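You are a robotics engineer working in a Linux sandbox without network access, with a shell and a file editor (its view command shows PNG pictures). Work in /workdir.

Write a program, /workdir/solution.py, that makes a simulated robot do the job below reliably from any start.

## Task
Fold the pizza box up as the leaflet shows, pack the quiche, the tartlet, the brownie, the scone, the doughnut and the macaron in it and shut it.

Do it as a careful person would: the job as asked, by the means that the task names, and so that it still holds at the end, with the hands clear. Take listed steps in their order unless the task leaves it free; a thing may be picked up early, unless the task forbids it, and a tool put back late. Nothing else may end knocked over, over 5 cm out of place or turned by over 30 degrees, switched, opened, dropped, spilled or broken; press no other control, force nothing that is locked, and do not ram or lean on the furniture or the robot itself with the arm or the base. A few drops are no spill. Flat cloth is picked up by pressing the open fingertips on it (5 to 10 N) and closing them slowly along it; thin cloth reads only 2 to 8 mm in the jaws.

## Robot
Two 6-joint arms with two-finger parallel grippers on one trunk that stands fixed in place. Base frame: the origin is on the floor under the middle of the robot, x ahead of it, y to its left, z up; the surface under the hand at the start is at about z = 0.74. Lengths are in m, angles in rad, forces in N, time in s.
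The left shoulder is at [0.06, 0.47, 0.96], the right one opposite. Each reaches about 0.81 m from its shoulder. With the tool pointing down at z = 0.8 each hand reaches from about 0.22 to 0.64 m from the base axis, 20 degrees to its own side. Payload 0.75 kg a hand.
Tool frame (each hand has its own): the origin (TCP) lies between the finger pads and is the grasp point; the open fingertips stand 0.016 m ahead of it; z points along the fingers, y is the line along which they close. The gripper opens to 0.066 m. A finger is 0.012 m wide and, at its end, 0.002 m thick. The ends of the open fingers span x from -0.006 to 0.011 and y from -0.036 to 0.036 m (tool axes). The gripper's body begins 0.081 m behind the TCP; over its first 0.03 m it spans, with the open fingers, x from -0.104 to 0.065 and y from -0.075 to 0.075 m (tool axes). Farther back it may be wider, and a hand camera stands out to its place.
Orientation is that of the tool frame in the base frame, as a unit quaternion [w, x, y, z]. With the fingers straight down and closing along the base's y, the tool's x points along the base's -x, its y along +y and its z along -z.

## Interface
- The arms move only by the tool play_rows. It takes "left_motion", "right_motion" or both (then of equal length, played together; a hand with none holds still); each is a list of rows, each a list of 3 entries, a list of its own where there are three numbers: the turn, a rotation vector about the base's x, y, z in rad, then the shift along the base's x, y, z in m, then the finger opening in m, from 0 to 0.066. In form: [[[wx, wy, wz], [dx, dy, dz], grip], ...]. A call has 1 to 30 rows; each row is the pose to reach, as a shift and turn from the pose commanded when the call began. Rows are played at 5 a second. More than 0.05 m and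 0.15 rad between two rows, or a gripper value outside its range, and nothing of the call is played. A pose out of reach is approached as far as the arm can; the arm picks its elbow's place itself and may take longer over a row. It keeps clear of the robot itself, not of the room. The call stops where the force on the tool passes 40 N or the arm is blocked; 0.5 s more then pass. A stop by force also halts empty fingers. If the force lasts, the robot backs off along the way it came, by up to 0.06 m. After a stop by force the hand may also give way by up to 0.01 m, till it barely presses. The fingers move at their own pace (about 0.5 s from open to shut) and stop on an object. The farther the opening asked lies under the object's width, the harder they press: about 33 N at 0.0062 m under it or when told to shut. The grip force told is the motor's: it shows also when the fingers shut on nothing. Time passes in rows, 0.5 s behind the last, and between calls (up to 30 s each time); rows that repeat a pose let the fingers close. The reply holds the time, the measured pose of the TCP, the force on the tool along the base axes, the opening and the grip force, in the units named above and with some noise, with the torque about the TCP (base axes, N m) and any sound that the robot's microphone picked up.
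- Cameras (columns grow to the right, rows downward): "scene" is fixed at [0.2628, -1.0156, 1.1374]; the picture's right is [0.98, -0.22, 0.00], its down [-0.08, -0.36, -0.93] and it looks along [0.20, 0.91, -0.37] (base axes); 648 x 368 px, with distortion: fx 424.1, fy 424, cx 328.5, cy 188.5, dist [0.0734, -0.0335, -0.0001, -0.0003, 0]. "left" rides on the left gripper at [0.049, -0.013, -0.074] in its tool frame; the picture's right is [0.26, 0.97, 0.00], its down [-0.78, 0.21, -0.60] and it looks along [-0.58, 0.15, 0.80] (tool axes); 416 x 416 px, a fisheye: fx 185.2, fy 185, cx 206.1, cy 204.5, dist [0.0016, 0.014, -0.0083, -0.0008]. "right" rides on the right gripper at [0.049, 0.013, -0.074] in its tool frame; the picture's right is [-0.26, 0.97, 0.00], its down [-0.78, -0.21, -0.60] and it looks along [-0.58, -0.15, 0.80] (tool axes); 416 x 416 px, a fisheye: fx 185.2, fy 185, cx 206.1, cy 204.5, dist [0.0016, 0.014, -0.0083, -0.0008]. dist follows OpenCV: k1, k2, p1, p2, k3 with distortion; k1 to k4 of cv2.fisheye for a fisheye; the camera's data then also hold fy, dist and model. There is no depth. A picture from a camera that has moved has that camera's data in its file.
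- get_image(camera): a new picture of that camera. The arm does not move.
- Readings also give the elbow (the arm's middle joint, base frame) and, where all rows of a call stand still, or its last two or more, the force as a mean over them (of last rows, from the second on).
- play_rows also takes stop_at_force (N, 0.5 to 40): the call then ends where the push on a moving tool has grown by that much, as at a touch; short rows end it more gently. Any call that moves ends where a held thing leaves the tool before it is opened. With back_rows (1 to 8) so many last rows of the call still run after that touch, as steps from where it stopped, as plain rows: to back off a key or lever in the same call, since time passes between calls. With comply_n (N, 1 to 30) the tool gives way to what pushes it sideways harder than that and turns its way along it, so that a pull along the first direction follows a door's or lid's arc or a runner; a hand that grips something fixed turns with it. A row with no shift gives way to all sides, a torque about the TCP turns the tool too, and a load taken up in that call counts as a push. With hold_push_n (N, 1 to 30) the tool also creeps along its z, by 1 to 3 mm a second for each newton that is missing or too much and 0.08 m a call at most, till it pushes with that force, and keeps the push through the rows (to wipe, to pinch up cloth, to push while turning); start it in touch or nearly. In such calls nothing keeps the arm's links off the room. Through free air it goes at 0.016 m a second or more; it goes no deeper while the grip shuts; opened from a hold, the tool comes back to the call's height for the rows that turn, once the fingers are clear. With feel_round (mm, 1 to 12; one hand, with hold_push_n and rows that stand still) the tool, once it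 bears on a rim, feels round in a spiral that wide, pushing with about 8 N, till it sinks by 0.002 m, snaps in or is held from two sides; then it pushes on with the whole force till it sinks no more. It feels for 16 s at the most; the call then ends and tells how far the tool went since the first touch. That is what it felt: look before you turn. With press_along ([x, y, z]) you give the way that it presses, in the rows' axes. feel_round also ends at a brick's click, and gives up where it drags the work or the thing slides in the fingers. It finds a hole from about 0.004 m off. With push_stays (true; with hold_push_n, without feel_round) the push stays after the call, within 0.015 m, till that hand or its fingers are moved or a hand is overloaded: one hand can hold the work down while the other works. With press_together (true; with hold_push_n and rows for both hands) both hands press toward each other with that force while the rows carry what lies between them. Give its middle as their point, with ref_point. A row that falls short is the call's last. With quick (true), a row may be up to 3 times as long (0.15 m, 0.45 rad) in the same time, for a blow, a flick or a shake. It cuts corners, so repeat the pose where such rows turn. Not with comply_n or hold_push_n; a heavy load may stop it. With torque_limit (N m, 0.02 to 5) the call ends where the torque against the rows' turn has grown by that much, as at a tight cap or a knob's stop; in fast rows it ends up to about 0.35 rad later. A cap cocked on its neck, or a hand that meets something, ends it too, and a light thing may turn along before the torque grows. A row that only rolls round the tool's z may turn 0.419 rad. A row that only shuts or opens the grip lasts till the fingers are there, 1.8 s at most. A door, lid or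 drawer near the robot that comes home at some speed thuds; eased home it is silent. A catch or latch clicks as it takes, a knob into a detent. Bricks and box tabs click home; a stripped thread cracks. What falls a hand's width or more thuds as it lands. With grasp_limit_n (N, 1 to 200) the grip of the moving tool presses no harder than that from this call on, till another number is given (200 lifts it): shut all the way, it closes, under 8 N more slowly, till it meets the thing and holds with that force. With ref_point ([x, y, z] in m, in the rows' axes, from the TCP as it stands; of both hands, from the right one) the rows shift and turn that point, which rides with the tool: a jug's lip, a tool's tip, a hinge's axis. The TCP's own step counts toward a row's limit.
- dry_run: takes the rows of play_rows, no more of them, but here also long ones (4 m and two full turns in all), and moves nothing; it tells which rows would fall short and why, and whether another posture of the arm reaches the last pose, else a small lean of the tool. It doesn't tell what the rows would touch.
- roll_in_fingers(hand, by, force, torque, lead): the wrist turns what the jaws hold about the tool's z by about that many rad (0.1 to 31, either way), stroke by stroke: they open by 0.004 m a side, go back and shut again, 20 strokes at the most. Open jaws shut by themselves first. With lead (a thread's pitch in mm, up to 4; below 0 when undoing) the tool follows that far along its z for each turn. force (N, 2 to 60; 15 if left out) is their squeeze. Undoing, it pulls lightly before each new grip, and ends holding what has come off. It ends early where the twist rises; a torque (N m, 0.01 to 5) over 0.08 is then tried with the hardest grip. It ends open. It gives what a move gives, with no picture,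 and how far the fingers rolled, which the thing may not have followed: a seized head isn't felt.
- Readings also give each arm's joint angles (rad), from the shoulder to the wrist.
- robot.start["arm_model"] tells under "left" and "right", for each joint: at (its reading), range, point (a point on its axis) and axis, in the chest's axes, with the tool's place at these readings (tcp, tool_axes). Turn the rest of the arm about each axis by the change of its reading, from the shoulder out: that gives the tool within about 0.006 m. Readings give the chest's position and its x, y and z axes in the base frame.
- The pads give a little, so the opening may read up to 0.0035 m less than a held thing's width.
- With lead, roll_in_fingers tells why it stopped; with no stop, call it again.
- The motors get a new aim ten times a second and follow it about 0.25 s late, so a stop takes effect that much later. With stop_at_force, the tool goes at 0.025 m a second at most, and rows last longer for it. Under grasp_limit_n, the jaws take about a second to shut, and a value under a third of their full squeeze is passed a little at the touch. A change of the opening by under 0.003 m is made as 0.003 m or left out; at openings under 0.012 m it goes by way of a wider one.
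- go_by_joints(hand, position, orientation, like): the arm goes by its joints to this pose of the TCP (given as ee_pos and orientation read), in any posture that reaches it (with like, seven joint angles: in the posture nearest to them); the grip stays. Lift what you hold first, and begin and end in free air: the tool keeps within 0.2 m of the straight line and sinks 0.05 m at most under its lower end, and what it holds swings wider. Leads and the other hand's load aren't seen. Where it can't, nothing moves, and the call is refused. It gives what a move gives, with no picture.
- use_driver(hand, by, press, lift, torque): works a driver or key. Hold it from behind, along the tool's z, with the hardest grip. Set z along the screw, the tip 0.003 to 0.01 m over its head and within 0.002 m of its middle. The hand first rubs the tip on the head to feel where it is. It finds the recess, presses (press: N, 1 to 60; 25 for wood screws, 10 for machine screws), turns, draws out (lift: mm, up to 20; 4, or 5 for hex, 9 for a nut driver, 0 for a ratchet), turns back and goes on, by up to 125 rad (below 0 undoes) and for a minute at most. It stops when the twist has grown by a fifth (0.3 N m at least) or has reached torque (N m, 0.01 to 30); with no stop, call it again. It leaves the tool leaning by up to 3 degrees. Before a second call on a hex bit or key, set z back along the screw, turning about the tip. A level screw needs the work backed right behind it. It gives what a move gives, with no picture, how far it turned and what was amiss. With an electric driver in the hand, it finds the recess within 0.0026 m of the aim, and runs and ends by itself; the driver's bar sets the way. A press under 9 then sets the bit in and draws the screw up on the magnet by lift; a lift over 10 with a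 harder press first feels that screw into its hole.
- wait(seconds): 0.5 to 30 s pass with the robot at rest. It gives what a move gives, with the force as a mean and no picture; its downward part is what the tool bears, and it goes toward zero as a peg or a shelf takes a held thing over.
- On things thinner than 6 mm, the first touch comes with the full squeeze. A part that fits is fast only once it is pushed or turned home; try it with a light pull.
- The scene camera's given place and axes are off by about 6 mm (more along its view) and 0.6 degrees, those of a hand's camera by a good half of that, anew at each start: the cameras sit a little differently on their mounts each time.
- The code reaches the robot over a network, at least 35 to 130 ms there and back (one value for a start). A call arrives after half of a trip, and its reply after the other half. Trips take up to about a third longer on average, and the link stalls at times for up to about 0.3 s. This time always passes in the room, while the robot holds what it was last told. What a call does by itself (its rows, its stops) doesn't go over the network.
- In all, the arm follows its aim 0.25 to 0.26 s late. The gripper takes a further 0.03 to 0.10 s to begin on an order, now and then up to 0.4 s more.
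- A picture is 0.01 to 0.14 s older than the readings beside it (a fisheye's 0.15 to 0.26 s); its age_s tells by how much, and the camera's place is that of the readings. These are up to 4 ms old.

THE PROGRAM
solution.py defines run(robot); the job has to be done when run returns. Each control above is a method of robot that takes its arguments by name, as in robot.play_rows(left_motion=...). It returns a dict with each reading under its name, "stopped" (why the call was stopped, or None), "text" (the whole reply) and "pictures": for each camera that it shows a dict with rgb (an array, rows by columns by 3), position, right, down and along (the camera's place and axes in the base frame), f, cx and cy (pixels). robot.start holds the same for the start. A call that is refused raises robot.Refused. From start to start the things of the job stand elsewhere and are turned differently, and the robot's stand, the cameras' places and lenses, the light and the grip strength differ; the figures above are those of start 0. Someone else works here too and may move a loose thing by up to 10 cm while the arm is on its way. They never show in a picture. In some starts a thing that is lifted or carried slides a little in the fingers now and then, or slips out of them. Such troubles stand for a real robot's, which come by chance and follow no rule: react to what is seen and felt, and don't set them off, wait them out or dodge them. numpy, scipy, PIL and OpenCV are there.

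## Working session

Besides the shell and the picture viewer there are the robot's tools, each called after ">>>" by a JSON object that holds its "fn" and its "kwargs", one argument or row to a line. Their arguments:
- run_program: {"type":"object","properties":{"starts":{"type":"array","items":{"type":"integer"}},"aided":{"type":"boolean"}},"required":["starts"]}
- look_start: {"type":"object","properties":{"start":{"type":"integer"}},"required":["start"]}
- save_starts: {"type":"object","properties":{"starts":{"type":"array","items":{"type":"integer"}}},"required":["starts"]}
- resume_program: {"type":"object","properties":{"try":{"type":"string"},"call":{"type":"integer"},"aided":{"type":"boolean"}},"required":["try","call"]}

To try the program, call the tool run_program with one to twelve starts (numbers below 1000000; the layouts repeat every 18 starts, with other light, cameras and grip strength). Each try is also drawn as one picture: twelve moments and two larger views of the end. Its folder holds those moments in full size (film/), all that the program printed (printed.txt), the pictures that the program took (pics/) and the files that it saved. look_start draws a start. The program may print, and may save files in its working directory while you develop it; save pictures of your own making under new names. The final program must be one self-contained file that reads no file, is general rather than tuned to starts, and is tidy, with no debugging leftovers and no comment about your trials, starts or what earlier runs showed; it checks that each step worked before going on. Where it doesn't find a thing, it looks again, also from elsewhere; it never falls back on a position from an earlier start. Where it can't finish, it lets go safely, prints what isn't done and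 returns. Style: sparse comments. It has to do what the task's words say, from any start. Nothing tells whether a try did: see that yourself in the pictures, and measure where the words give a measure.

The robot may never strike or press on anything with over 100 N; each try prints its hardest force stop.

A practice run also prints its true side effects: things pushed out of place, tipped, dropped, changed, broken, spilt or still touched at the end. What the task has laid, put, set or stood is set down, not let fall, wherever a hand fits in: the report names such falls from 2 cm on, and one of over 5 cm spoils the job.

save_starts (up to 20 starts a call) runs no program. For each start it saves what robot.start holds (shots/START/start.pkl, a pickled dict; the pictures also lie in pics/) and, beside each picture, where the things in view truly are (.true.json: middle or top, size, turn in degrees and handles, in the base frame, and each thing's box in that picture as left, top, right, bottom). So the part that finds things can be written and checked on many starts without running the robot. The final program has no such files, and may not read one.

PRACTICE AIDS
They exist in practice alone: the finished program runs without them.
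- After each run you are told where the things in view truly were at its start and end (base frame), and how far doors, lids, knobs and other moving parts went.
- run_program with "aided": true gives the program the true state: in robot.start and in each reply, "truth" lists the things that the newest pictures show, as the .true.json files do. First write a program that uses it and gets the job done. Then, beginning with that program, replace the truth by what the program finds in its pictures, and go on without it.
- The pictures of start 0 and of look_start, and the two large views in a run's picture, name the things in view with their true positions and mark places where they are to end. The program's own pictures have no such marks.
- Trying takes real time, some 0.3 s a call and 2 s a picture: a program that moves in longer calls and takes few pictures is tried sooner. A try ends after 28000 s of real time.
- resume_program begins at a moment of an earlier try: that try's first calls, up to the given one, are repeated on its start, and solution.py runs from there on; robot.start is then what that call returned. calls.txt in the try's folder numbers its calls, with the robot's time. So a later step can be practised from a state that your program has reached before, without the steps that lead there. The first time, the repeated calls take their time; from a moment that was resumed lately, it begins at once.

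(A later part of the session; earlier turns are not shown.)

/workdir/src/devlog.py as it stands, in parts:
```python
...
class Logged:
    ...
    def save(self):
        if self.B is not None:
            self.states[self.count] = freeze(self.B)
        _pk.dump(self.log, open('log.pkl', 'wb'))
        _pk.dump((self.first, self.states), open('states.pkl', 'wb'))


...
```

View /workdir/runs/131_start7/film.png

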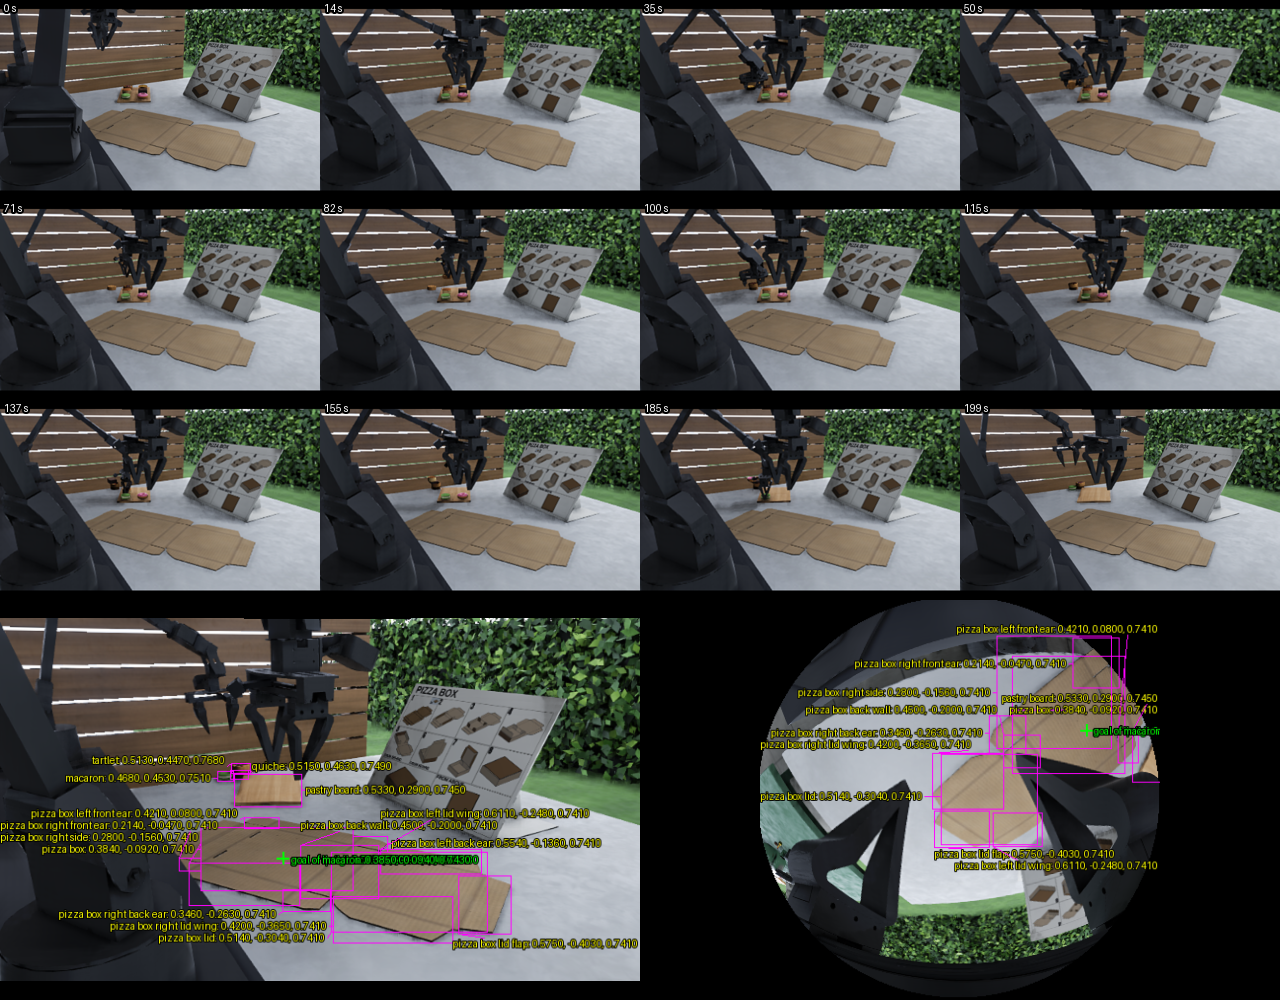

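```bash
cd /workdir && cat src/work.py
```

```text
PARKED = {h: frame(aim(-EZ, -EX), (0.28, -s * 0.33, 0.98)) for h, s in SIGN.items()}
PITCHES = np.arange(-0.6, 0.61, 0.15)
CORNER = 0.0049 * EX
SPANS = 0, 0.05, 0.13


def leaning(hand, point, tilt, spin=0.0):
    """Tool axes that lean away from the shoulder, with the jaws level and the camera underneath."""
    out = rz(spin) @ unit((point - SHOULDER[hand]) * [1, 1, 0])
    return aim(out * np.sin(tilt) - EZ * np.cos(tilt), -out)


def standing(R, point):
    """The tool pose that has the low edge of its fingertips at `point`."""
    return held(R, point, TIP - CORNER * np.clip(8 * R[2, 0], -1, 1))


def crowding(hand, busy, margin=0.04):
    """A penalty on a hand's pose for being near the poses `busy` of the other."""
    others = np.vstack([balls(OTHER[hand], T, OPEN) for T in busy])
    return lambda T: 30 * max(0, margin - gap(balls(hand, T, 0), others))


class Worker(Body):
    """Looking, choosing postures, holding and shifting the box, and trying again."""

    def __init__(self, robot):
        super().__init__(robot)
        self.unsure, self.food, self.placed = {}, {}, {}
        self.board, self.slack, self.held, self.unsettled = None, 1.0, None, None

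    def calibrate(self, view):
        if view.hand != 'scene':
            self.world.arrive(view.hand, view.q)
            arm = self.arm[view.hand]
            if min(arm.width, arm.grip) > 0.03 and arm.squeeze < 2:
                self.world.see_fingers(view, arm.width)
        return view

    def study(self, view, spans=SPANS):
        """Fit the box to a picture, also allowing that it has been moved; false if it isn't seen."""
        world = self.world
        self.calibrate(view)
        world.loosen()
        x, P = world.x, world.P
        best = 0.35, x, P, None
        tried = []  #dev
        for span in spans:
            world.x, world.P = x.copy(), P.copy()
            if span > 0.1:
                world.loosen(0.05, 0.2)
            score, settled = world.fit(view, self.unsure, span)
            tried.append((score, world.expected))  #dev
            score -= 1.5 * span + 0.01 * max(0, world.surprise(x, P) - 8)
            best = max(best, (score, world.x, world.P, settled), key=lambda k: k[0])
            if best[0] > 0.6:
                break
        _, world.x, world.P, settled = best
        if settled is not None and view.hand != 'scene':
            world.review(view, (*self.unsure, *WALL))
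        looked(self, view, tried, settled)  #dev
        self.unsure = {n: guess for n, guess in self.unsure.items() if n not in (settled or ())}
        return settled is not None

    def look(self, hand):
        """Check that the box is where the move was planned for."""
        before, view = self.world.get('box'), self.picture(hand)
        pinned = self.held or self.arm[OTHER[hand]].load.any()
        if not self.study(view, SPANS[:1] if pinned else SPANS):
            raise Trouble('the box is not seen')
        if np.abs((self.world.get('box') - before) * (1, 1, 0.12)).max() > 0.025:
            raise Trouble('the box has moved')
        return view

    def glance(self, hand):
        """See what a move has done to the box."""
        self.world.loosen(0.01, 0.04)
        if not self.study(self.picture(hand)):
            self.survey()

    def expect(self, name, angle, spread=0.3):
        self.unsure[name] = angle, spread
        self.world.set_angle(name, angle, 0.01)

    def vantages(self, hands, point, distance=0.15, lean=0.5):
        """Poses to look at a point from, the easiest first."""
        poses = [(h, held(leaning(h, point, tilt, spin), point, distance * EZ), abs(tilt - lean) + 0.3 * abs(spin))
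                 for h, tilt, spin in product(hands, (0.2, 0.55, 0.9), (0, -0.8, 0.8))]
        rated = [(self.cost(h, [T], margin=0.04, tips=0) + bias, h, T) for h, T, bias in poses]
        return [(h, T) for cost, h, T in sorted(rated, key=lambda k: k[0]) if cost < 3]

    def survey(self):
        """Look at the box from one side after another, till the creases last worked on are known; tells which are not."""
        frames, seen = self.world.frames(), False
        name = next(iter(self.unsure), 'base')
        point = apply(frames[name], vec(*np.mean(PANELS[name][3], 0), 0))
        for hand in HANDS:
            self.clear(hand)
        for k, (hand, T) in enumerate(self.vantages(HANDS, point)[:4]):
            self.park(OTHER[hand])
            self.travel(hand, T, OPEN)
            seen |= self.study(self.picture(hand))
            if seen and (k or not self.unsure):
                break
        if not seen:
            for hand in HANDS:
                self.park(hand)
            self.discover([self.picture(c) for c in ('scene', 'right', 'left')])
        unknown, self.unsure = self.unsure, {}
        if unknown: print('  unknown', list(unknown))  #dev
        return unknown

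    def discover(self, views):
        """Find the box anywhere before the robot, and the board."""
        world = self.world
        world.forget(world.at['box'], (0.42, -0.18, 0), 0.1)
        world.forget(world.at['box'], world.locate(views, 0.24), (0.02, 0.02, 0.05))
        if sum(self.study(view, (0, 0.08)) for view in views) < 2:
            raise Trouble('the box is not found')
        self.board = find_board(world, views)
        self.obstruct()

    def obstruct(self, *leave):
        """List what the hands have to keep off, besides the box."""
        self.food.update({name: (apply(self.world.box, point), 0.0) for name, point in self.placed.items()})
        ring = np.array([(np.cos(a), np.sin(a)) for a in np.arange(8) * np.pi / 4])
        beyond_box = frame(ry(np.pi / 2), (0.6, -0.3, TABLE + 0.1)), np.array([(.1, -.25), (.1, .25), (-.1, .25), (-.1, -.25)])
        self.fixtures = [beyond_box, (self.board if self.food else raised(self.board, 0.026), BOARD)]
        self.fixtures += [(frame(p=p + k * PASTRIES[n][1] * EZ), ring * 0.027)
                          for n, (p, _) in self.food.items() if n not in leave for k in (0.3, 1)]

    def angle(self, *names):
        """The sum of these creases' angles, as seen."""
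        if set(names) & set(self.unsure):
            self.survey()
        return sum(self.world.angles[n] for n in names)

    def attempt(self, what, done, action, tries):
        self.slack = 1.0
        for k in range(tries + 1):
            try:
                if done():
                    return True
                if k < tries:
                    tell(self, f'== {what}')  #dev
                    action()
            except (Trouble, ValueError, self.robot.Refused) as trouble:
                print(f'{what}: {trouble}')
                self.recover()
        return False

    def recover(self):
        for _ in range(2):
            try:
                return self.survey()
            except (Trouble, ValueError, self.robot.Refused) as trouble:
                print(f'looking again: {trouble}')

    def clear(self, hand):
        """Let go and draw back, if the hand is down at the work."""
        arm = self.arm[hand]
        T = arm.pose
        if hand == 'right' and self.held:
            self.leave_side()
        elif T[2, 3] < TABLE + 0.07 or self.room(hand, [T], arm.width) < 0.005:
            with suppress(Trouble):
                wider = arm.width + 0.015 * (arm.grip > 0 or arm.width > 0.001)
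                self.play(hand, [raised(T, 0.004)] * 6, [arm.grip] * 3 + [wider] * 3)
            with suppress(Trouble):
                self.play(hand, through([T, backed(T, 0.06), frame(p=(0, -0.02 * SIGN[hand], 0.03)) @ backed(T, 0.06)]))

    def park(self, hand):
        if np.linalg.norm(self.arm[hand].pose[:3, 3] - PARKED[hand][:3, 3]) > 0.04:
            self.travel(hand, PARKED[hand])

    def choose(self, options, path, bias, margin=0.004, **room):
        """The option (a hand, and more) whose path is easiest and clearest."""
        rated = []
        for option in sorted(options, key=lambda k: bias(*k)):
            if rated and bias(*option) > min(rated)[0]:
                break
            poses = path(*option)
            rated.append((self.cost(option[0], poses, margin=margin, **room) + bias(*option), len(rated), option, poses))
        _, _, option, poses = min(rated)
        print('  chose', *[np.round(k, 2) if not isinstance(k, str) else k for k in option], f'cost {min(rated)[0]:.2f} strain {strain(option[0], poses):.2f}')  #dev
        if strain(option[0], poses) > 1.3:
            self.slack *= 0.5
            raise Trouble('out of reach')
        return option

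    def bear_down(self, hand, T, force):
        self.play(hand, [T] * 4, loads=[wrench(T, -f * EZ) for f in np.linspace(2, force, 4)])
        arm = self.arm[hand]
        higher = apply(arm.pose, TIP)[2] - apply(T, TIP)[2]
        if abs(higher) > 0.003: print(f'  touch {higher * 1e3:.0f}')  #dev
        if higher < -0.012:
            raise Trouble('nothing is under the fingertips')
        if higher < -0.002:
            self.play(hand, [raised(T, max(higher, -0.008))] * 2, loads=wrench(T, -force * EZ))

    def lift_off(self, hand, height=0.08):
        T = self.arm[hand].goal
        self.play(hand, [raised(T, 0.002)] + line(T, raised(T, height)), free=True)

    def pin(self, hand, spots, busy):
        """Hold the box down with a fingertip, away from the poses `busy` of the other hand."""
        def path(hand, spot, tilt):
            point = apply(self.world.box, (*spot, 0.001))
            T = standing(leaning(hand, point, tilt), point)
            return [raised(T, 0.06), raised(T, 0.006), T]

        crowded = crowding(hand, busy)
        how = self.choose(product([hand], spots, np.arange(0, 0.81, 0.1)), path,
                          lambda *k: abs(k[2] - 0.3) + crowded(path(*k)[2]), width=0)
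        self.travel(hand, path(*how)[0], 0.0)
        self.look(hand)
        self.move(hand, path(*how)[1], exact=0.002)
        self.bear_down(hand, path(*how)[2], 15)
        tell(self, 'pinned', hand)  #dev

    def board_edge(self, x, lane):
        """The board's least y within `lane` of x."""
        corners = apply(self.board, np.c_[BOARD, np.zeros(4)])
        rim = np.vstack([np.linspace(a, b, 20) for a, b in zip(corners, np.roll(corners, 1, 0))])
        return rim[np.abs(rim[:, 0] - x) < lane, 1].min(initial=1.0)

    def put(self, near, far, y, room, heading=0.0):
        """See that the box is between two x, and at y but `room` short of the board; tells how often it was moved.

        Once it has a wall to be held by, it is also turned to `heading`.
        """
        for moves in range(3):
            x0, y0, yaw = self.world.get('box')
            walls = [n for n in SIDES if self.angle(n) > 1.15]
            x, turn = np.clip(x0, near + 0.005, far - 0.005), heading if walls else yaw
            y1 = min(y, self.board_edge(x, (0.115 if len(walls) == 2 else 0.16) + 0.1 * abs(turn)) - room - 0.04 * abs(turn))
            if (np.abs([x0 - x, y0 - y1 - 0.002, yaw - turn]) < self.slack * vec(0.012, 0.017, 0.1)).all():
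                return moves
            stops = [(x0, min(y0, y1), yaw), (x, min(y0, y1), turn), (x, y1, turn)]
            boxes = [frame(rz(a), (x, y, TABLE + CARD / 2)) for x, y, a in stops]
            self.park('left')
            self.pull(walls, boxes) if walls else self.drag(boxes)
            self.world.forget(self.world.at['box'], stops[-1], (0.02, 0.02, 0.1))
            tell(self, f'put at {np.round(stops[-1], 3)}', 'right')  #dev
            self.glance('right')
        return 3

    def drag(self, boxes):
        """Slide the flat blank through these poses under a fingertip."""
        self.pin('right', [(np.clip(0.36 - boxes[0][0, 3], -0.02, 0.04), 0)], [PARKED['left']])
        hold = inv(self.world.box) @ self.arm['right'].goal
        poses = through([box @ hold for box in [self.world.box] + boxes], 0.012)
        self.play('right', poses, loads=[wrench(T, -12 * EZ) for T in poses])
        self.lift_off('right')

    def pull(self, walls, boxes):
        """Slide the box through these poses by one of its side walls."""
        self.play('right', through(self.take_side(walls, boxes), 0.01, 0.04), free=True)
        self.leave_side()

    def take_side(self, walls, boxes, spots=(0,), busy=(PARKED['left'],)):
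        """Grip a side wall from above; tells the tool's poses for the box as it lies and as in `boxes`."""
        def path(hand, wall, v, c, pitch):
            first, hold = [held(rx(pitch) @ aim(-EZ, c * EY), vec(u if wall == 'side+' else -u, v, 0.028))
                           for u in (0.0965 + 0.04 * np.cos(self.world.angles[wall]), 0.0965)]
            return [raised(self.world.box @ first, 0.05)] + [box @ hold for box in [self.world.box] + boxes]

        crowded = crowding('right', busy, 0.022)
        how = self.choose(product(['right'], walls, spots, (-1, 1), PITCHES), path,
                          lambda *k: 1.5 * abs(k[4]) + 5 * abs(k[2]) + crowded(path(*k)[1]), margin=-1)
        self.travel('right', path(*how)[0], 0.04)
        self.look('right')
        poses = path(*how)[1:]
        self.play('right', [raised(path(*how)[0], -0.02), poses[0]], free=True)
        self.play('right', poses[:1] * 3, 0.0, grasp_limit_n=20)
        self.held = how[1], self.world.angles[how[1]]
        self.world.set_angle(how[1], 1.56, 0.02)
        self.world.loosen(0.004)
        return poses

    def leave_side(self):
        T, (wall, angle), self.held = self.arm['right'].goal, self.held, None
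        self.world.set_angle(wall, angle, 0.05)
        self.play('right', [T] * 3 + line(T, raised(T, 0.07)), 0.04)
```

```bash
cd /workdir && python3 -c "
from PIL import Image
fs=['017','024','030','033','035','037','043','046','048']
ims=[Image.open(f'runs/131_start7/pics/{f}_left.png') for f in fs]
W=Image.new('RGB',(416*3,416*3))
for i,m in enumerate(ims): W.paste(m,(416*(i%3),416*(i//3)))
W.save('v/a.png')"
```

```text
(no output)
```

View /workdir/v/a.png

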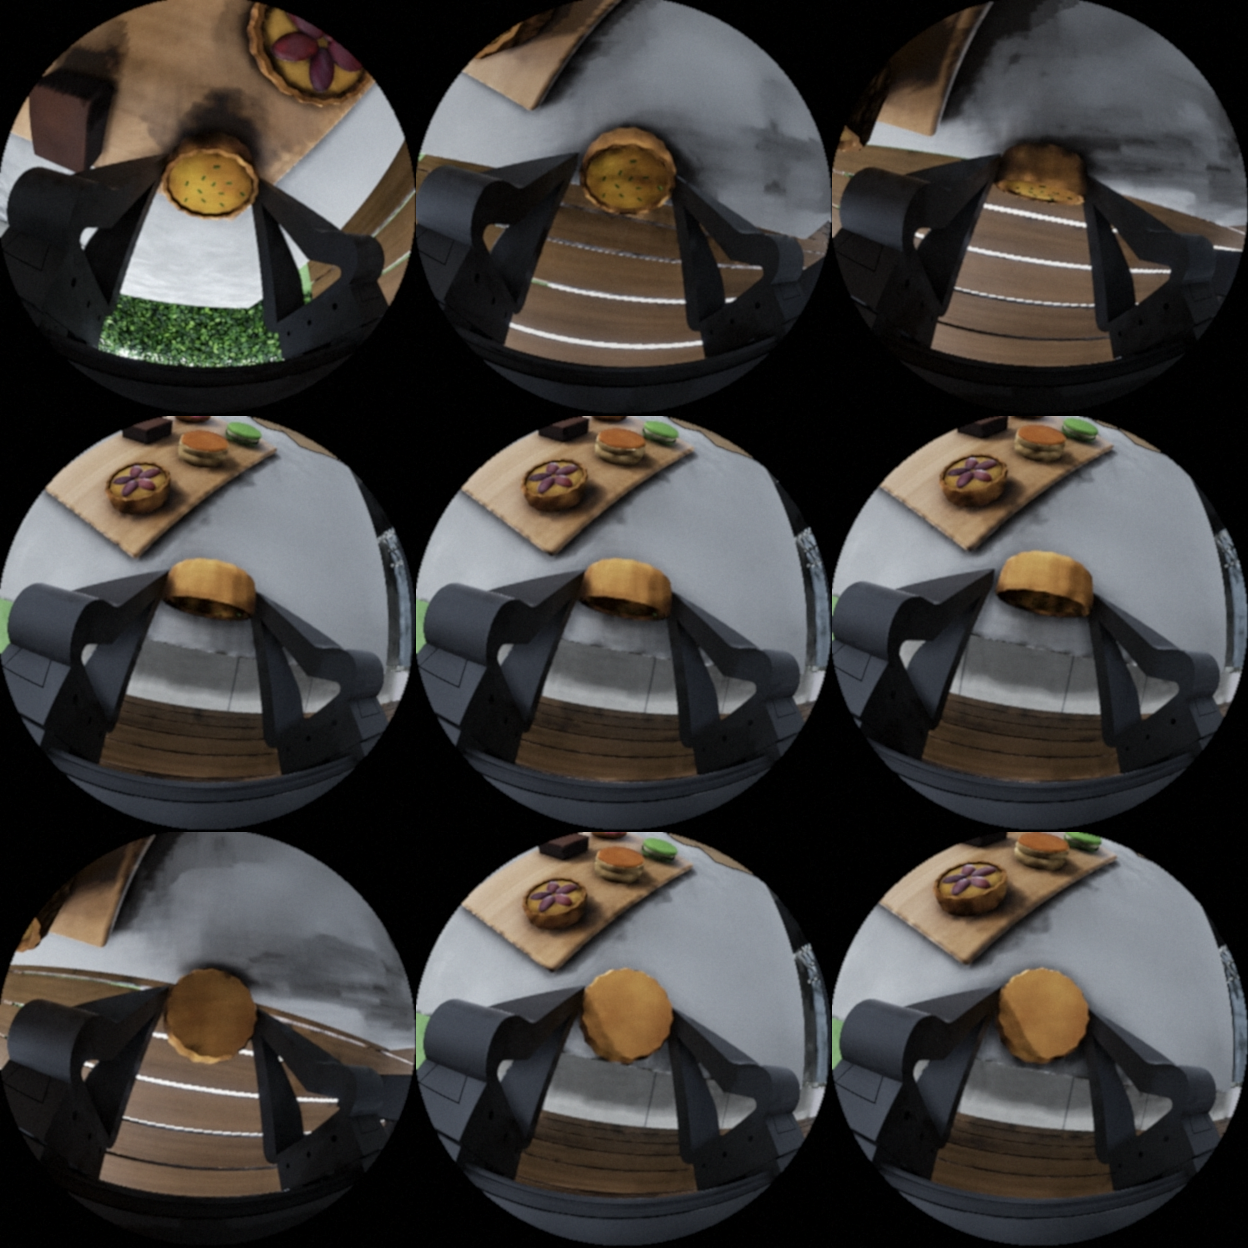

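```bash
cd /workdir && grep -c "" /dev/null; for d in runs/1[0-3][0-9]_start*; do n=$(grep -c "slipped\|left the tool\|leaves the tool" $d/printed.txt 2>/dev/null); if [ "$n" != "0" ]; then echo "$d $n: $(grep 'slipped\|left the tool' $d/printed.txt | cut -c1-90 | tr '\n' ';')"; fi; done; ls -d runs/1[0-3][0-9]_start* | wc -l; grep -h "tilt[1-9]" runs/1[0-3][0-9]_start*/log.txt | head -20
```

```text
0
runs/101_start3 1:   stop right in row 3 (right hand): the held thing left the tool;;
runs/101_start7 1:   stop right in row 3 (right hand): the held thing left the tool;;
runs/108_start12 1:   stop right in row 3 (right hand): the held thing left the tool;;
runs/110_start10 1:   stop right in row 3 (right hand): the held thing left the tool;;
runs/110_start13 1:   stop left in row 3 (left hand): the held thing left the tool; ;
runs/110_start15 1:   stop right in row 3 (right hand): the held thing left the tool;;
runs/110_start16 1:   stop left in row 3 (left hand): the held thing left the tool; ;
runs/110_start4 1:   stop left in row 3 (left hand): the held thing left the tool; ;
runs/111_start11 2: packing the doughnut: it has slipped from the fingers;packing the macaron: it has slipped from the fingers;
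runs/113_start20 1:   stop right in row 3 (right hand): the held thing left the tool;;
runs/113_start30 1:   stop left in row 3 (left hand): the held thing left the tool; ;
runs/120_start35 2:   stop right in row 3 (right hand): the held thing left the tool;;  stop right in row 3 (right hand): the held thing left the tool;;
runs/121_start23 2:   stop left in row 3 (left hand): the held thing left the tool; ;  stop right in row 1 (left hand): the held thing left the tool; ;
runs/121_start24 1:   stop left in row 3 (left hand): the held thing left the tool; ;
runs/121_start26 2:   stop left in row 3 (left hand): the held thing left the tool; ;  stop left in row 1 (left hand): the held thing left the tool; ;
runs/124_start22 1:   stop right in row 3 (right hand): the held thing left the tool;;
runs/124_start25 1:   stop right in row 3 (right hand): the held thing left the tool;;
runs/124_start28 1:   stop right in row 3 (right hand): the held thing left the tool;;
runs/124_start71 1:   stop left in row 3 (left hand): the held thing left the tool; ;
runs/126_start100 1:   stop right in row 3 (right hand): the held thing left the tool;;
runs/126_start104 1:   stop left in row 3 (left hand): the held thing left the tool; ;
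runs/127_start110 1:   stop left in row 3 (left hand): the held thing left the tool; ;
runs/127_start111 1: packing the quiche: stopped in row 7 (left hand): the held thing left the tool; the comman;
runs/127_start112 1:   stop right in row 3 (right hand): the held thing left the tool;;
runs/127_start113 1:   stop left in row 3 (left hand): the held thing left the tool; ;
runs/127_start114 1:   stop right in row 3 (right hand): the held thing left the tool;;
runs/127_start116 1:   stop right in row 2 (right hand): the held thing left the tool;;
runs/127_start117 1:   stop left in row 3 (left hand): the held thing left the tool; ;
runs/127_start118 1:   stop right in row 3 (right hand): the held thing left the tool;;
runs/127_start119 1:   stop right in row 3 (right hand): the held thing left the tool;;
runs/127_start120 1:   stop left in row 3 (left hand): the held thing left the tool; ;
runs/127_start121 1:   stop left in row 3 (left hand): the held thing left the tool; ;
runs/130_start125 1: packing the macaron: stopped in row 6 (left hand): the held thing left the tool; the comma;
runs/130_start130 1: packing the brownie: it has slipped from the fingers;
runs/130_start133 1: packing the scone: stopped in row 22 (left hand): the held thing left the tool; the comman;
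86
755 see doughnut 0.75 (609,180,750) e(10,-5) z771 tilt43
758 see doughnut 0.74 (610,181,750) e(11,-4) z771 tilt43
770 see doughnut 0.74 (612,181,750) e(8,-6) z772 tilt45
773 see doughnut 0.73 (617,182,750) e(13,-5) z772 tilt45
785 see doughnut 0.79 (613,197,750) e(5,-4) z769 tilt33
788 see doughnut 0.95 (614,195,750) e(6,-6) z769 tilt33
687 see brownie 0.93 (405,-68,743) e(7,3) z762 tilt25 turn e1
```

```bash
cd /workdir && sed -n '/def steps\|def work\|def run\|def begin\|def do_all/,$p' src/job.py | tail -120; cat src/x12.py; cat src/dev.py | head -80
```

```text
            tell(self, f'lid {np.degrees(b[0]):.0f} {np.degrees(b[1]):.0f}', 'right')  #dev
            if self.miss('right') > 0.018:
                raise Trouble('the lid is stuck')
        self.world.set_angle('back', 1.55, 0.05)
        self.world.set_angle('lid', max(1.05, back + lid - 1.5), 0.08)

    def reach_lid(self):
        """Bring the left hand over the lid's front edge; tells its poses by the state of its fingertips."""
        def path(hand, c, pitch):
            return [straddle(self.world.crease('back'), c, pitch, state)[0] for state in states]

        states = pressing(0.9), tucking(1.25, self.world.angles['flap'] - 0.2), tucking(1.37, 1.95), pressing(1.6)
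        _, c, pitch = self.choose(product(['left'], (-1, 1), PITCHES), path, lambda hand, c, pitch: abs(pitch), margin=-1)

        def at(state):
            return straddle(self.world.crease('back'), c, pitch, state)

        self.travel('left', *at(jaws(vec(-0.228, 0.15), -0.65))[:2])
        shown, met = self.world.tally(self.look('left'))
        print('  lid edges', met['lid'] + met['flap'], shown['lid'] + shown['flap'])  #dev
        if self.angle('back') < 1.35 or self.angle('lid') < 0.8 or met['lid'] + met['flap'] < (shown['lid'] + shown['flap']) / 4:
            raise Trouble('the lid is not where it should be')
        T, w, _ = at(pressing(self.world.angles['lid'] - 0.15))
        here = self.arm['left'].goal
        self.play('left', through([here, raised(here, 0.06), raised(T, 0.025), T]), w, free=True)
        return at

    def tuck(self, at):
        """Take the lid over from the right hand with the left, and guide the flap in behind the front wall."""
        flap = self.world.angles['flap']
        self.move('left', *at(tucking(1.25, flap - 0.2))[:2], step=0.01, exact=0.002)
        tell(self, 'on lid', HANDS)  #dev
        self.follow(at, [tucking(1.25, a, push=(a - flap) / (1.9 - flap)) for a in np.linspace(flap, 1.9, 4)], 0.5)
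        for name, angle, spread in zip(LID, (1.55, 1.27, 1.85), (0.05, 0.05, 0.1)):
            self.world.set_angle(name, angle, spread)
        self.look('left')
        self.follow(at, [tucking(1.25, 1.9), tucking(1.31, 1.95), tucking(1.37, 1.95), tucking(1.42, 1.9, 0.018, 0.6)], 0.5)
        self.follow(at, [tucking(1.42, 1.9, 0.018, 0.6), pressing(1.42)], 0)
        self.world.set_angle('lid', 1.43, 0.05)
        self.expect('flap', 1.35, 0.4)
        self.look('left')
        if self.world.angles['flap'] < 1.3:
            raise Trouble('the flap is outside')

    def shut(self):
        ajar = self.angle('back', 'lid') > 2.85
        if not ajar:
            if self.angle('back', 'lid') < 0.1:
                return self.lift_lid()
            if self.angle('flap') < 0.55:
                raise Trouble('the flap has opened out too far to be tucked in')
            if self.angle('back', 'lid') < 1.6:
                self.put(*PACKING)
            if self.angle('back', 'lid') < 2.6:
                self.hold_wall(12)
        try:
            if not ajar:
                self.swing_lid()
            at = self.reach_lid()
            if not ajar:
                self.tuck(at)
            self.follow(at, [pressing(lid, force) for lid, force in ((1.42, 2), (1.52, 4), (1.61, 7))], 0)
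            self.take(self.robot.wait(seconds=15))
        except Trouble as trouble:
            print(f'shutting the lid: {trouble}')
        self.leave_lid()

    def leave_lid(self):
        """Take both hands out of the lid's way, so that it shows whether it stays shut."""
        self.unsure = {}
        for name, angle in zip(LID, LID_SHAPES[0][0]):
            self.world.set_angle(name, angle, 0.05)
        with suppress(Trouble):
            self.move('right', backed(raised(self.arm['right'].goal, 0.01), 0.08))
        with suppress(Trouble):
            self.move('left', raised(self.arm['left'].goal, 0.1), step=0.01)
        self.travel('right', frame(p=(0, -0.1, 0.03)) @ PARKED['right'])
        self.park('left')
        self.take(self.robot.wait(seconds=15))

    def lid_shut(self):
        def odds(back, lid, flap):
            return 10 * (back + lid > 3.05)

        if self.angle('back', 'lid') > 1.3:
            views = [self.picture('scene')]
            self.world.fit_shapes(views, LID, LID_SHAPES, odds)
            middle = apply(inv(self.world.box) @ self.world.frames()['lid'], vec(*np.mean(PANELS['lid'][3], 0), 0))
            self.read(LID, LID_SHAPES, odds, [middle, (0, 0.09, 0.05)], views)
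        return self.angle('back', 'lid') > 3.05

    def begin(self):
        pictures = self.robot.start['pictures']
        self.discover([self.view(pictures[c], c) for c in ('scene', 'right', 'left')])

    def steps(self):
        """Each step's name, its test, its action and the tries that it is given."""
        def crease(name, least, action):
            def done():
                return self.angle(name) > least - 0.04 * self.touch_ups[name]

            return f'folding the {name}', done, partial(action, name), 16

        return [('finding the box', lambda: self.board is not None, self.begin, 3),
                *[crease(name, 1.48, self.side) for name in SIDES],
                *[crease(name, 1.42, self.ear) for name in EARS],
                ('locking the front wall', self.wall_locked, self.front_wall, 10),
                crease('flap', 0.96, self.flap),
                *[crease(name, 1.61, self.wing) for name in ('wing-', 'wing+')],
                ('folding the back wall', lambda: self.angle('back', 'lid') > 0.14, self.lift_lid, 6),
                *[(f'packing the {name}', partial(self.packed, name), partial(self.pack, name), 5) for name in PASTRIES],
                ('shutting the lid', self.lid_shut, self.shut, 5)]

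    def work(self):
        """Go through the steps till one can't be done; tells which are left."""
        left = list(dropwhile(lambda step: self.attempt(*step), self.steps()))
        for action, hand in product((self.clear, self.park), HANDS):
            with suppress(Trouble, self.robot.Refused):
                action(hand)
        return [what for what, *_ in left]


def job(robot):
    B = begin(robot, Job)
    steps = [s for s in B.steps() if s[0].startswith(('packing', 'shutting'))]
    print('LEFT', [s[0] for s in dropwhile(lambda step: B.attempt(*step), steps)])


TRUE = {'side+': 'left side', 'side-': 'right side', 'front ear+': 'left front ear', 'front ear-': 'right front ear',
        'back ear+': 'left back ear', 'back ear-': 'right back ear', 'wing+': 'left lid wing', 'wing-': 'right lid wing',
        'front': 'front wall', 'top': 'wall top', 'inner': 'inner wall', 'back': 'back wall', 'lid': 'lid', 'flap': 'lid flap'}
SHORT = {k: k.replace('front ear', 'fe').replace('back ear', 'be').replace('side', 's').replace('wing', 'w') for k in TRUE}
SEEN, LOG = {}, []
import builtins as _bi


def print(*a):
    LOG.append(re.sub(r'np.float\d+\(([^)]*)\)', r'\1', ' '.join(map(str, a))))


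def truth(reply):
    return {t['name']: t for t in reply.get('truth', [])}


def tell(B, label, hand=None, least=1.5):
    reply = B.robot.log[-1][2]
    t = truth(reply)
    s = f'{B.robot.count} {label}:'
    for k, n in TRUE.items():
        a = t.get('pizza box ' + n)
        if a and abs(a['now'] - SEEN.get(k, 0)) > least:
            s += f" {SHORT[k]}={a['now']:.0f}"
            SEEN[k] = a['now']
    if 'pizza box' in t:
        b = t['pizza box']
        p = vec(*np.multiply(b['centre'], 1e3), wrap(np.radians(b['yaw'] - 180)) * 57.3, b['tilt'])
        if np.abs(p - SEEN.get('box', 0)).max() > 2.5:
            s += " box(%.0f,%.0f,%.0f,%.0f,t%.0f)" % tuple(p)
            SEEN['box'] = p
    for h in ([hand] if isinstance(hand, str) else hand or []):
        a = B.arm[h]
        p = (apply(a.pose, TIP) - apply(a.goal, TIP)) @ B.world.box[:3, :3] * 1e3
        s += f" {h[0]}({p[0]:.0f},{p[1]:.0f},{p[2]:.0f}) w{a.width*1e3:.0f} g{a.squeeze:.0f} F({a.force[0]:.0f},{a.force[1]:.0f},{a.force[2]:.0f})"
    s += ''.join(f' <{k}: {v}>' for k, v in reply.items() if 'hear' in k)
    print(s)


def looked(B, view, tried, settled):
    t, W = truth(B.robot.log[-1][2]), B.world
    s = f'look {view.hand[0]} ' + ' '.join(f'{a:.2f}/{n}' for a, n in tried) + (' LOST' if settled is None else '')
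    if 'pizza box' in t:
        b = t['pizza box']
        s += ' e(%.0f,%.0f,%.0f)' % tuple((W.get('box') - [*b['centre'][:2], wrap(np.radians(b['yaw'] - 180))]) * [1e3, 1e3, 57.3])
    else:
        s += ' at(%.0f,%.0f,%.0f)' % tuple(W.get('box') * [1e3, 1e3, 57.3])
    for k, n in TRUE.items():
        a, est = t.get('pizza box ' + n), np.degrees(W.angles[k])
        if k in B.unsure or a and abs(a['now'] - est) > 5:
            s += f' [{SHORT[k]}~{est:.0f}' + (f' lead {W.leads.get(k, -1):.0f}' if k in B.unsure else '') + (' !' if a and abs(a['now'] - est) > 5 else '') + ']'
    tell(B, s)


def begin(robot, cls):
    now = vec(*robot.start['left_ee_pos'], *robot.start['right_ee_pos'])
    B = thaw(cls, robot, RESUME[min(RESUME, key=lambda k: np.abs(now - k).sum())]) if RESUME else cls(robot)
    robot.B = B
    return B


def run(robot):
    import traceback, time
    np.set_printoptions(precision=4, suppress=True, linewidth=170)
    robot = Logged(robot)
    t0 = time.process_time()
    try:
        job(robot)
    except Exception:
        print(traceback.format_exc())
    finally:
        robot.save()
        open('log.txt', 'w').write('\n'.join(LOG) + '\n')
        _bi.print(f'{robot.count} calls, cpu {time.process_time() - t0:.0f}', *[k for k in LOG if not k[0].isdigit() and not k.startswith('  chose')][-4:], sep='\n')


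def spotted(B, name, found):
    t = truth(B.robot.log[-1][2]).get(name)
```

```bash
cd /workdir && cat src/arm.py
```

```text
STIFFNESS = vec(108, 312, 212, 67, 138, 31)
FRICTION = vec(4.5, 11.7, 6.5, 2.8, 3, 4) * 1e-3
SCATTER = vec(1.3, 1.3, 2.2, 3, 3.5, 3.5) * 1e-3
SLACK = vec(1.2, 1.2, 2, 3, 3, 3) * 1e-3
DECK = (0.175, 0.84)
FINGER = np.array([(.003, .003, .008, .006), (.002, .006, -.007, .010), (0, .009, -.025, .015), (0, .012, -.048, .022)])
PALM = np.array([(.05, 0, -.08, .025), (-.083, 0, -.115, .03), (-.045, 0, -.125, .025), (0, 0, -.13, .036), (0, 0, -.17, .04),
                 (0, 0, -.21, .04), (.005, .02, -.095, .026), (.005, -.02, -.095, .026)])
BULK = np.vstack([PALM[:2], [(.005, s * .055, -.092, .022) for s in (-1, 1)]])
OTHER = dict(zip(HANDS, HANDS[::-1]))


class Trouble(Exception):
    """A step went wrong and may be tried again."""


def sag(hand, q):
    T, on, axes = chain(hand, q)
    return (np.cross(T[:3, 3] - 0.1 * T[:3, 2] - on, EZ) * axes).sum(1) * vec(0, .044, .04, .09, .06, 0)


def held(R, point, local=TIP):
    """The tool pose with these axes that has the tool's point `local` at `point`."""
    return frame(R, point - R @ local)


def raised(T, height):
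    return frame(T[:3, :3], T[:3, 3] + height * EZ)


def line(A, B, step=0.03, turn=0.1):
    n = int(max(np.linalg.norm(B[:3, 3] - A[:3, 3]) / step, np.linalg.norm(logr(B[:3, :3] @ A[:3, :3].T)) / turn)) + 1
    return [blend(A, B, k / n) for k in range(1, n + 1)]


def through(poses, step=0.03, turn=0.1):
    return [T for A, B in zip(poses, poses[1:]) for T in line(A, B, step, turn)]


def backed(T, distance):
    return T @ frame(p=(0, 0, -distance))


def wrench(T, force, at=TIP):
    return np.r_[force, np.cross(T[:3, :3] @ at, force)]


def deck_gap(spheres):
    return (np.hypot((spheres[:, 0] - DECK[0]).clip(0), (spheres[:, 2] - DECK[1]).clip(0)) - spheres[:, 3]).min()


def strain(hand, poses):
    """How awkward the worst stretch of this path is; over 1 it can't be played."""
    worst, q = 0, None
    for T in poses[:1] + through(poses, 0.06, 0.25):
        last, q = q, ik(hand, T, q)
        worst = max(worst, (stretch(hand, T) - 0.53) / 0.06, (0.4 - np.minimum(q - Q_LOW, Q_HIGH - q).min()) / 0.3,
                    (0.45 - q[4]) / 0.4, 0 if last is None else (np.abs(q - last).max() - 0.3) / 0.5,
                    (0.016 - deck_gap(np.c_[apply(T, BULK[:, :3]), BULK[:, 3]])) / 0.013)
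    return worst


def balls(hand, T, width):
    """Spheres that stand for the hand and forearm, from the fingertips back."""
    fingers = [(x, s * (width / 2 + y), z, r) for x, y, z, r in FINGER for s in (-1, 1)]
    tool = np.vstack([fingers, [(.005, s * max(.04, width / 2 + .021), -.092, .022) for s in (-1, 1)], PALM])
    on = chain(hand, ik(hand, T))[1]
    return np.vstack([np.c_[apply(T, tool[:, :3]), tool[:, 3]], np.c_[np.linspace(on[3], on[2], 6)[1:], np.full(5, .04)]])


def gap(a, b):
    return (np.linalg.norm(a[:, None, :3] - b[:, :3], axis=2) - a[:, None, 3] - b[:, 3]).min()


def slab_gap(spheres, T, shape):
    """The least distance from spheres to a flat convex outline in the frame T."""
    p = apply(inv(T), spheres[:, :3])
    return (np.hypot(beyond(p, shape).clip(0), p[:, 2]) - spheres[:, 3]).min()


def whole_arm(hand, T, width):
    on = chain(hand, ik(hand, T))[1]
    return np.vstack([balls(hand, T, width), np.c_[np.linspace(on[2], on[0] - 0.1 * EZ, 9), np.full(9, .05)]])


class Arm:
    """Turns true tool poses into commands, allowing for sag, friction, play and the force to be put on."""

    def __init__(self, hand, world, reply):
        self.hand, self.world = hand, world
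        self.way, self.grip, self.extra = np.zeros(6), OPEN, np.zeros(6)
        self.lag = np.c_[np.zeros(6), FRICTION]
        self.doubt = np.array([np.diag([0.004**2, (0.25 * f)**2]) for f in FRICTION])
        self.take(reply)
        self.relax()
        self.resync()

    def take(self, reply):
        self.read = tool_frame(reply, self.hand)
        self.q = joints(reply, self.hand)
        if stretch(self.hand, self.read) < 0.59 and abs(self.q[4]) > 0.3:
            self.q = ik(self.hand, self.read, self.q)
        self.width = reply[self.hand + '_grip_width']
        self.squeeze = reply[self.hand + '_finger_force']
        self.force = np.array(reply.get(self.hand + '_mean force', reply[self.hand + '_wrist_force']))  #dev

    def relax(self):
        self.command = fk(self.hand, self.q + 0.9 * sag(self.hand, self.q))

    def resync(self):
        self.goal, self.wanted, self.load, self.extra = self.pose, self.q.copy(), np.zeros(6), np.zeros(6)
        self.doubt[:, 0, 0] += 0.006**2

    @property
    def pose(self):
        return self.world.tool(self.hand, self.q, self.way, self.read)

    def plan(self, poses, loads):
        """For each pose: the command, and what the joints should then read."""
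        rows, way = [], self.way
        wanted = self.wanted if self.load.any() or self.extra.any() else self.q
        active = np.full(6, self.extra.any())
        for T, load in zip(poses, loads):
            q = ik(self.hand, T, wanted)
            step = q - self.world.error(self.hand, q, way) - wanted
            moves = (step * way > 0) & (active | (np.abs(step) > SLACK / 2)) | (np.abs(step) > SLACK * np.where(active, 0.5, 1.5))
            way, active = np.where(moves, np.sign(step), way), active | moves
            wanted = np.where(moves, q - self.world.error(self.hand, q, way), wanted)
            push = jacobian(self.hand, q).T @ load / STIFFNESS
            # Friction gives no help to a joint that yields to a heavy load.
            rubbing = np.where(active, way * (way * push > -2 * FRICTION), np.clip(2 * push / FRICTION, -0.7, 0.7))
            aimed = wanted + sag(self.hand, wanted) + self.lag[:, 0] + self.lag[:, 1] * rubbing + push + self.extra
            rows.append((fk(self.hand, aimed), way, wanted, T, load))
        return rows

    def learn(self, before):
        """After a move through free air: how far each joint rests behind its command."""
        behind = ik(self.hand, self.command, self.q) - self.q - sag(self.hand, self.q)
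        self.doubt[:, 0, 0] += min(0.005 * np.linalg.norm(self.q - before), 0.004)**2
        for j in np.flatnonzero(np.abs(self.q - before) > 0.004):
            h = vec(1, self.way[j])
            spread = h @ self.doubt[j] @ h + SCATTER[j]**2
            gain = self.doubt[j] @ h / spread
            self.lag[j] += gain * np.clip(behind[j] - h @ self.lag[j], -3 * spread**0.5, 3 * spread**0.5)
            self.doubt[j] -= np.outer(gain, h @ self.doubt[j])


class Body:
    """Both arms: moves, ways round obstacles, and pictures."""

    def __init__(self, robot):
        self.robot, self.world = robot, World()
        self.arm = {h: Arm(h, self.world, robot.start) for h in HANDS}
        self.sounds, self.fixtures = [], []

    def take(self, reply):
        for arm in self.arm.values():
            arm.take(reply)
        self.sounds += [str(v) for k, v in reply.items() if 'sound' in k or 'hear' in k]

    def play(self, hand, poses, grips=None, loads=None, free=False, firm=0.0, carrying=False, **options):
        """Move a hand through true poses, with an opening and a push for each or for all."""
        arm, other, n = self.arm[hand], self.arm[OTHER[hand]], len(poses)
        grips = np.broadcast_to(arm.grip if grips is None else grips, n).clip(0, OPEN)
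        arm.extra = np.clip(arm.extra + firm * (arm.wanted - arm.q), -0.08, 0.08) if firm else np.zeros(6)
        todo = list(zip(arm.plan(poses, np.broadcast_to(0.0 if loads is None else loads, (n, 6))), grips))
        while todo:
            rows, kept, before = [], other.command, arm.q
            for row, grip in todo:
                rows += [((C, *row[1:]), grip) for C in line(rows[-1][0][0] if rows else arm.command, row[0], 0.048, 0.145)]
            part, todo = rows[:30], rows[30:]
            (_, arm.way, arm.wanted, arm.goal, arm.load), arm.grip = part[-1]
            stop = self.send(hand, [(row[0], grip) for row, grip in part], **options)
            gave = re.search(r'row (\d+).*left the tool', stop)
            if gave and not carrying:
                todo = rows[np.clip(int(gave[1]) - 1, 1, len(part)):]
                if other.load.any() or other.extra.any():
                    self.send(other.hand, [(C, other.grip) for C in line(other.command, kept, 0.048, 0.145)])
            elif stop:
                for arm in self.arm.values():
                    arm.resync()
                raise Trouble(stop)
        if free:
            arm.learn(before)

    def send(self, hand, rows, **options):
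        """Play commanded poses and openings; tells why they were cut short. A stop relaxes both arms."""
        A = self.arm[hand].command
        motion = [[logr(C[:3, :3] @ A[:3, :3].T).tolist(), (C[:3, 3] - A[:3, 3]).tolist(), float(grip)] for C, grip in rows]
        reply = self.robot.play_rows(**{hand + '_motion': motion}, **options)
        self.take(reply)
        self.arm[hand].command = rows[-1][0]
        if reply['stopped']:
            print('  stop', hand, reply['stopped'][8:60])  #dev
            for arm in self.arm.values():
                arm.relax()
        return reply['stopped'] or ''.join(str(v) for k, v in reply.items() if 'out of reach' in k)

    def move(self, hand, T, grip=None, step=0.03, exact=None, **options):
        """A straight move through free air; with `exact`, the fingertips end within about that of their place."""
        arm = self.arm[hand]
        poses = line(arm.goal, T, step)
        if exact and len(poses) > 1:
            poses.insert(-1, blend(poses[-2], T, 0.75))
        self.play(hand, poses, grip, free=True, **options)
        for _ in range(2 if exact else 0):
            if self.miss(hand) > exact:
                self.play(hand, [T], free=True)

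    def miss(self, hand):
        arm = self.arm[hand]
        tips = [TIP + s * arm.width / 2 * EY for s in (-1, 1)]
        return np.linalg.norm(apply(arm.pose, tips) - apply(arm.goal, tips), axis=1).max()

    def room(self, hand, poses, width=OPEN, skip=(), tips=0, frames=None):
        """The least gap to anything, leaving out the panels `skip` and the first `tips` spheres of each finger."""
        spheres = np.vstack([balls(hand, T, w)[2 * tips:] for T, w in zip(poses, np.broadcast_to(width, len(poses)))])
        other, frames = self.arm[OTHER[hand]], frames or self.world.frames()
        gaps = [slab_gap(spheres, frames[n], PANELS[n][3]) for n in NAMES if n not in skip]
        gaps += [(spheres[:, 2] - spheres[:, 3]).min() - TABLE, deck_gap(spheres)]
        gaps += [gap(spheres, balls(other.hand, other.pose, other.width)) - 0.01]
        return min(gaps + [slab_gap(spheres, T, shape) for T, shape in self.fixtures])

    def cost(self, hand, poses, width=OPEN, margin=0.012, tips=3, **options):
        awkward = strain(hand, poses)
        if awkward > 3:
            return 10 + awkward
        return awkward + 3 * max(0, awkward - 0.9) + max(0, margin - self.room(hand, poses, width, tips=tips, **options)) * 100

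    def travel(self, hand, T, grip=None, **options):
        """To T by the safest of a few ways: out of the present place, across by the joints, and in."""
        arm = self.arm[hand]
        width = max(arm.width, grip or 0)

        def ways(X):
            return [[X]] + [[X, raised(X, h)] for h in (0.03, 0.07, 0.12, 0.2)] + \
                   [[X, backed(X, d), raised(backed(X, d), h)] for d in (0.04, 0.09) for h in (0, 0.06, 0.14)]

        def rated(X, w):
            least = min(0.015, self.room(hand, [X], w, tips=1) - 0.002)
            return [(max(0, strain(hand, P) - max(0.9, strain(hand, [X]))) * 10 + len(through(P)) * 0.01 +
                     max(0, least - self.room(hand, [X] + through(P, 0.015), w, tips=1)) * 300, P) for P in ways(X)]

        def across(A, B):
            return [fk(hand, q) for q in np.linspace(ik(hand, A, arm.q), ik(hand, B), 14)]

        pairs = [(a + b, out, back) for a, out in rated(arm.goal, arm.width) for b, back in rated(T, width)]
        best = (np.inf,)
        for base, out, back in sorted(pairs, key=lambda k: k[0]):
            if base < best[0]:
                total = base + max(0, 0.03 - self.room(hand, across(out[-1], back[-1]), width)) * 60
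                best = min(best, (total, out, back), key=lambda k: k[0])
        _, out, back = best
        if best[0] > 1.2: print('travel cost', hand, round(best[0], 2), len(out), len(back))  #dev
        if len(out) > 1:
            self.play(hand, through(out), free=True)
        try:
            self.jump(hand, back[-1])
        except self.robot.Refused:
            print('refused')  #dev
            self.play(hand, across(out[-1], back[-1]), free=True)
        if len(back) > 2:
            self.move(hand, back[1], grip)
        self.move(hand, T, grip, **options)

    def jump(self, hand, T):
        """Go by the joints, which also makes the commanded pose known again."""
        arm = self.arm[hand]
        q = ik(hand, T) - self.world.error(hand, ik(hand, T), 0)
        q = q + sag(hand, q)
        C, before = fk(hand, q), arm.q
        x, y, z, w = Rot.from_matrix(C[:3, :3]).as_quat()
        self.take(self.robot.go_by_joints(hand=hand, position=C[:3, 3].tolist(), orientation=[w, x, y, z],
                                          like=np.insert(q, 2, 0).tolist()))
        arm.way = np.where(np.abs(arm.q - before) > 0.01, np.sign(arm.q - before), arm.way)
        arm.command, arm.goal, arm.wanted, arm.load, arm.extra = C, arm.pose, arm.q, np.zeros(6), np.zeros(6)
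        arm.learn(before)

    def picture(self, camera):
        return self.view(self.robot.get_image(camera=camera)['pictures'][camera], camera)

    def view(self, cam, camera):
        spheres = np.vstack([whole_arm(h, a.pose, a.width) for h, a in self.arm.items() if h != camera])
        if camera == 'scene':
            return View(cam, camera).mask(camera_frame(cam), spheres)
        arm, mount = self.arm[camera], self.world.mount(camera)
        return View(cam, camera, arm.q, arm.way, arm.read).mask(arm.pose @ mount, spheres, mount, arm.width)
```

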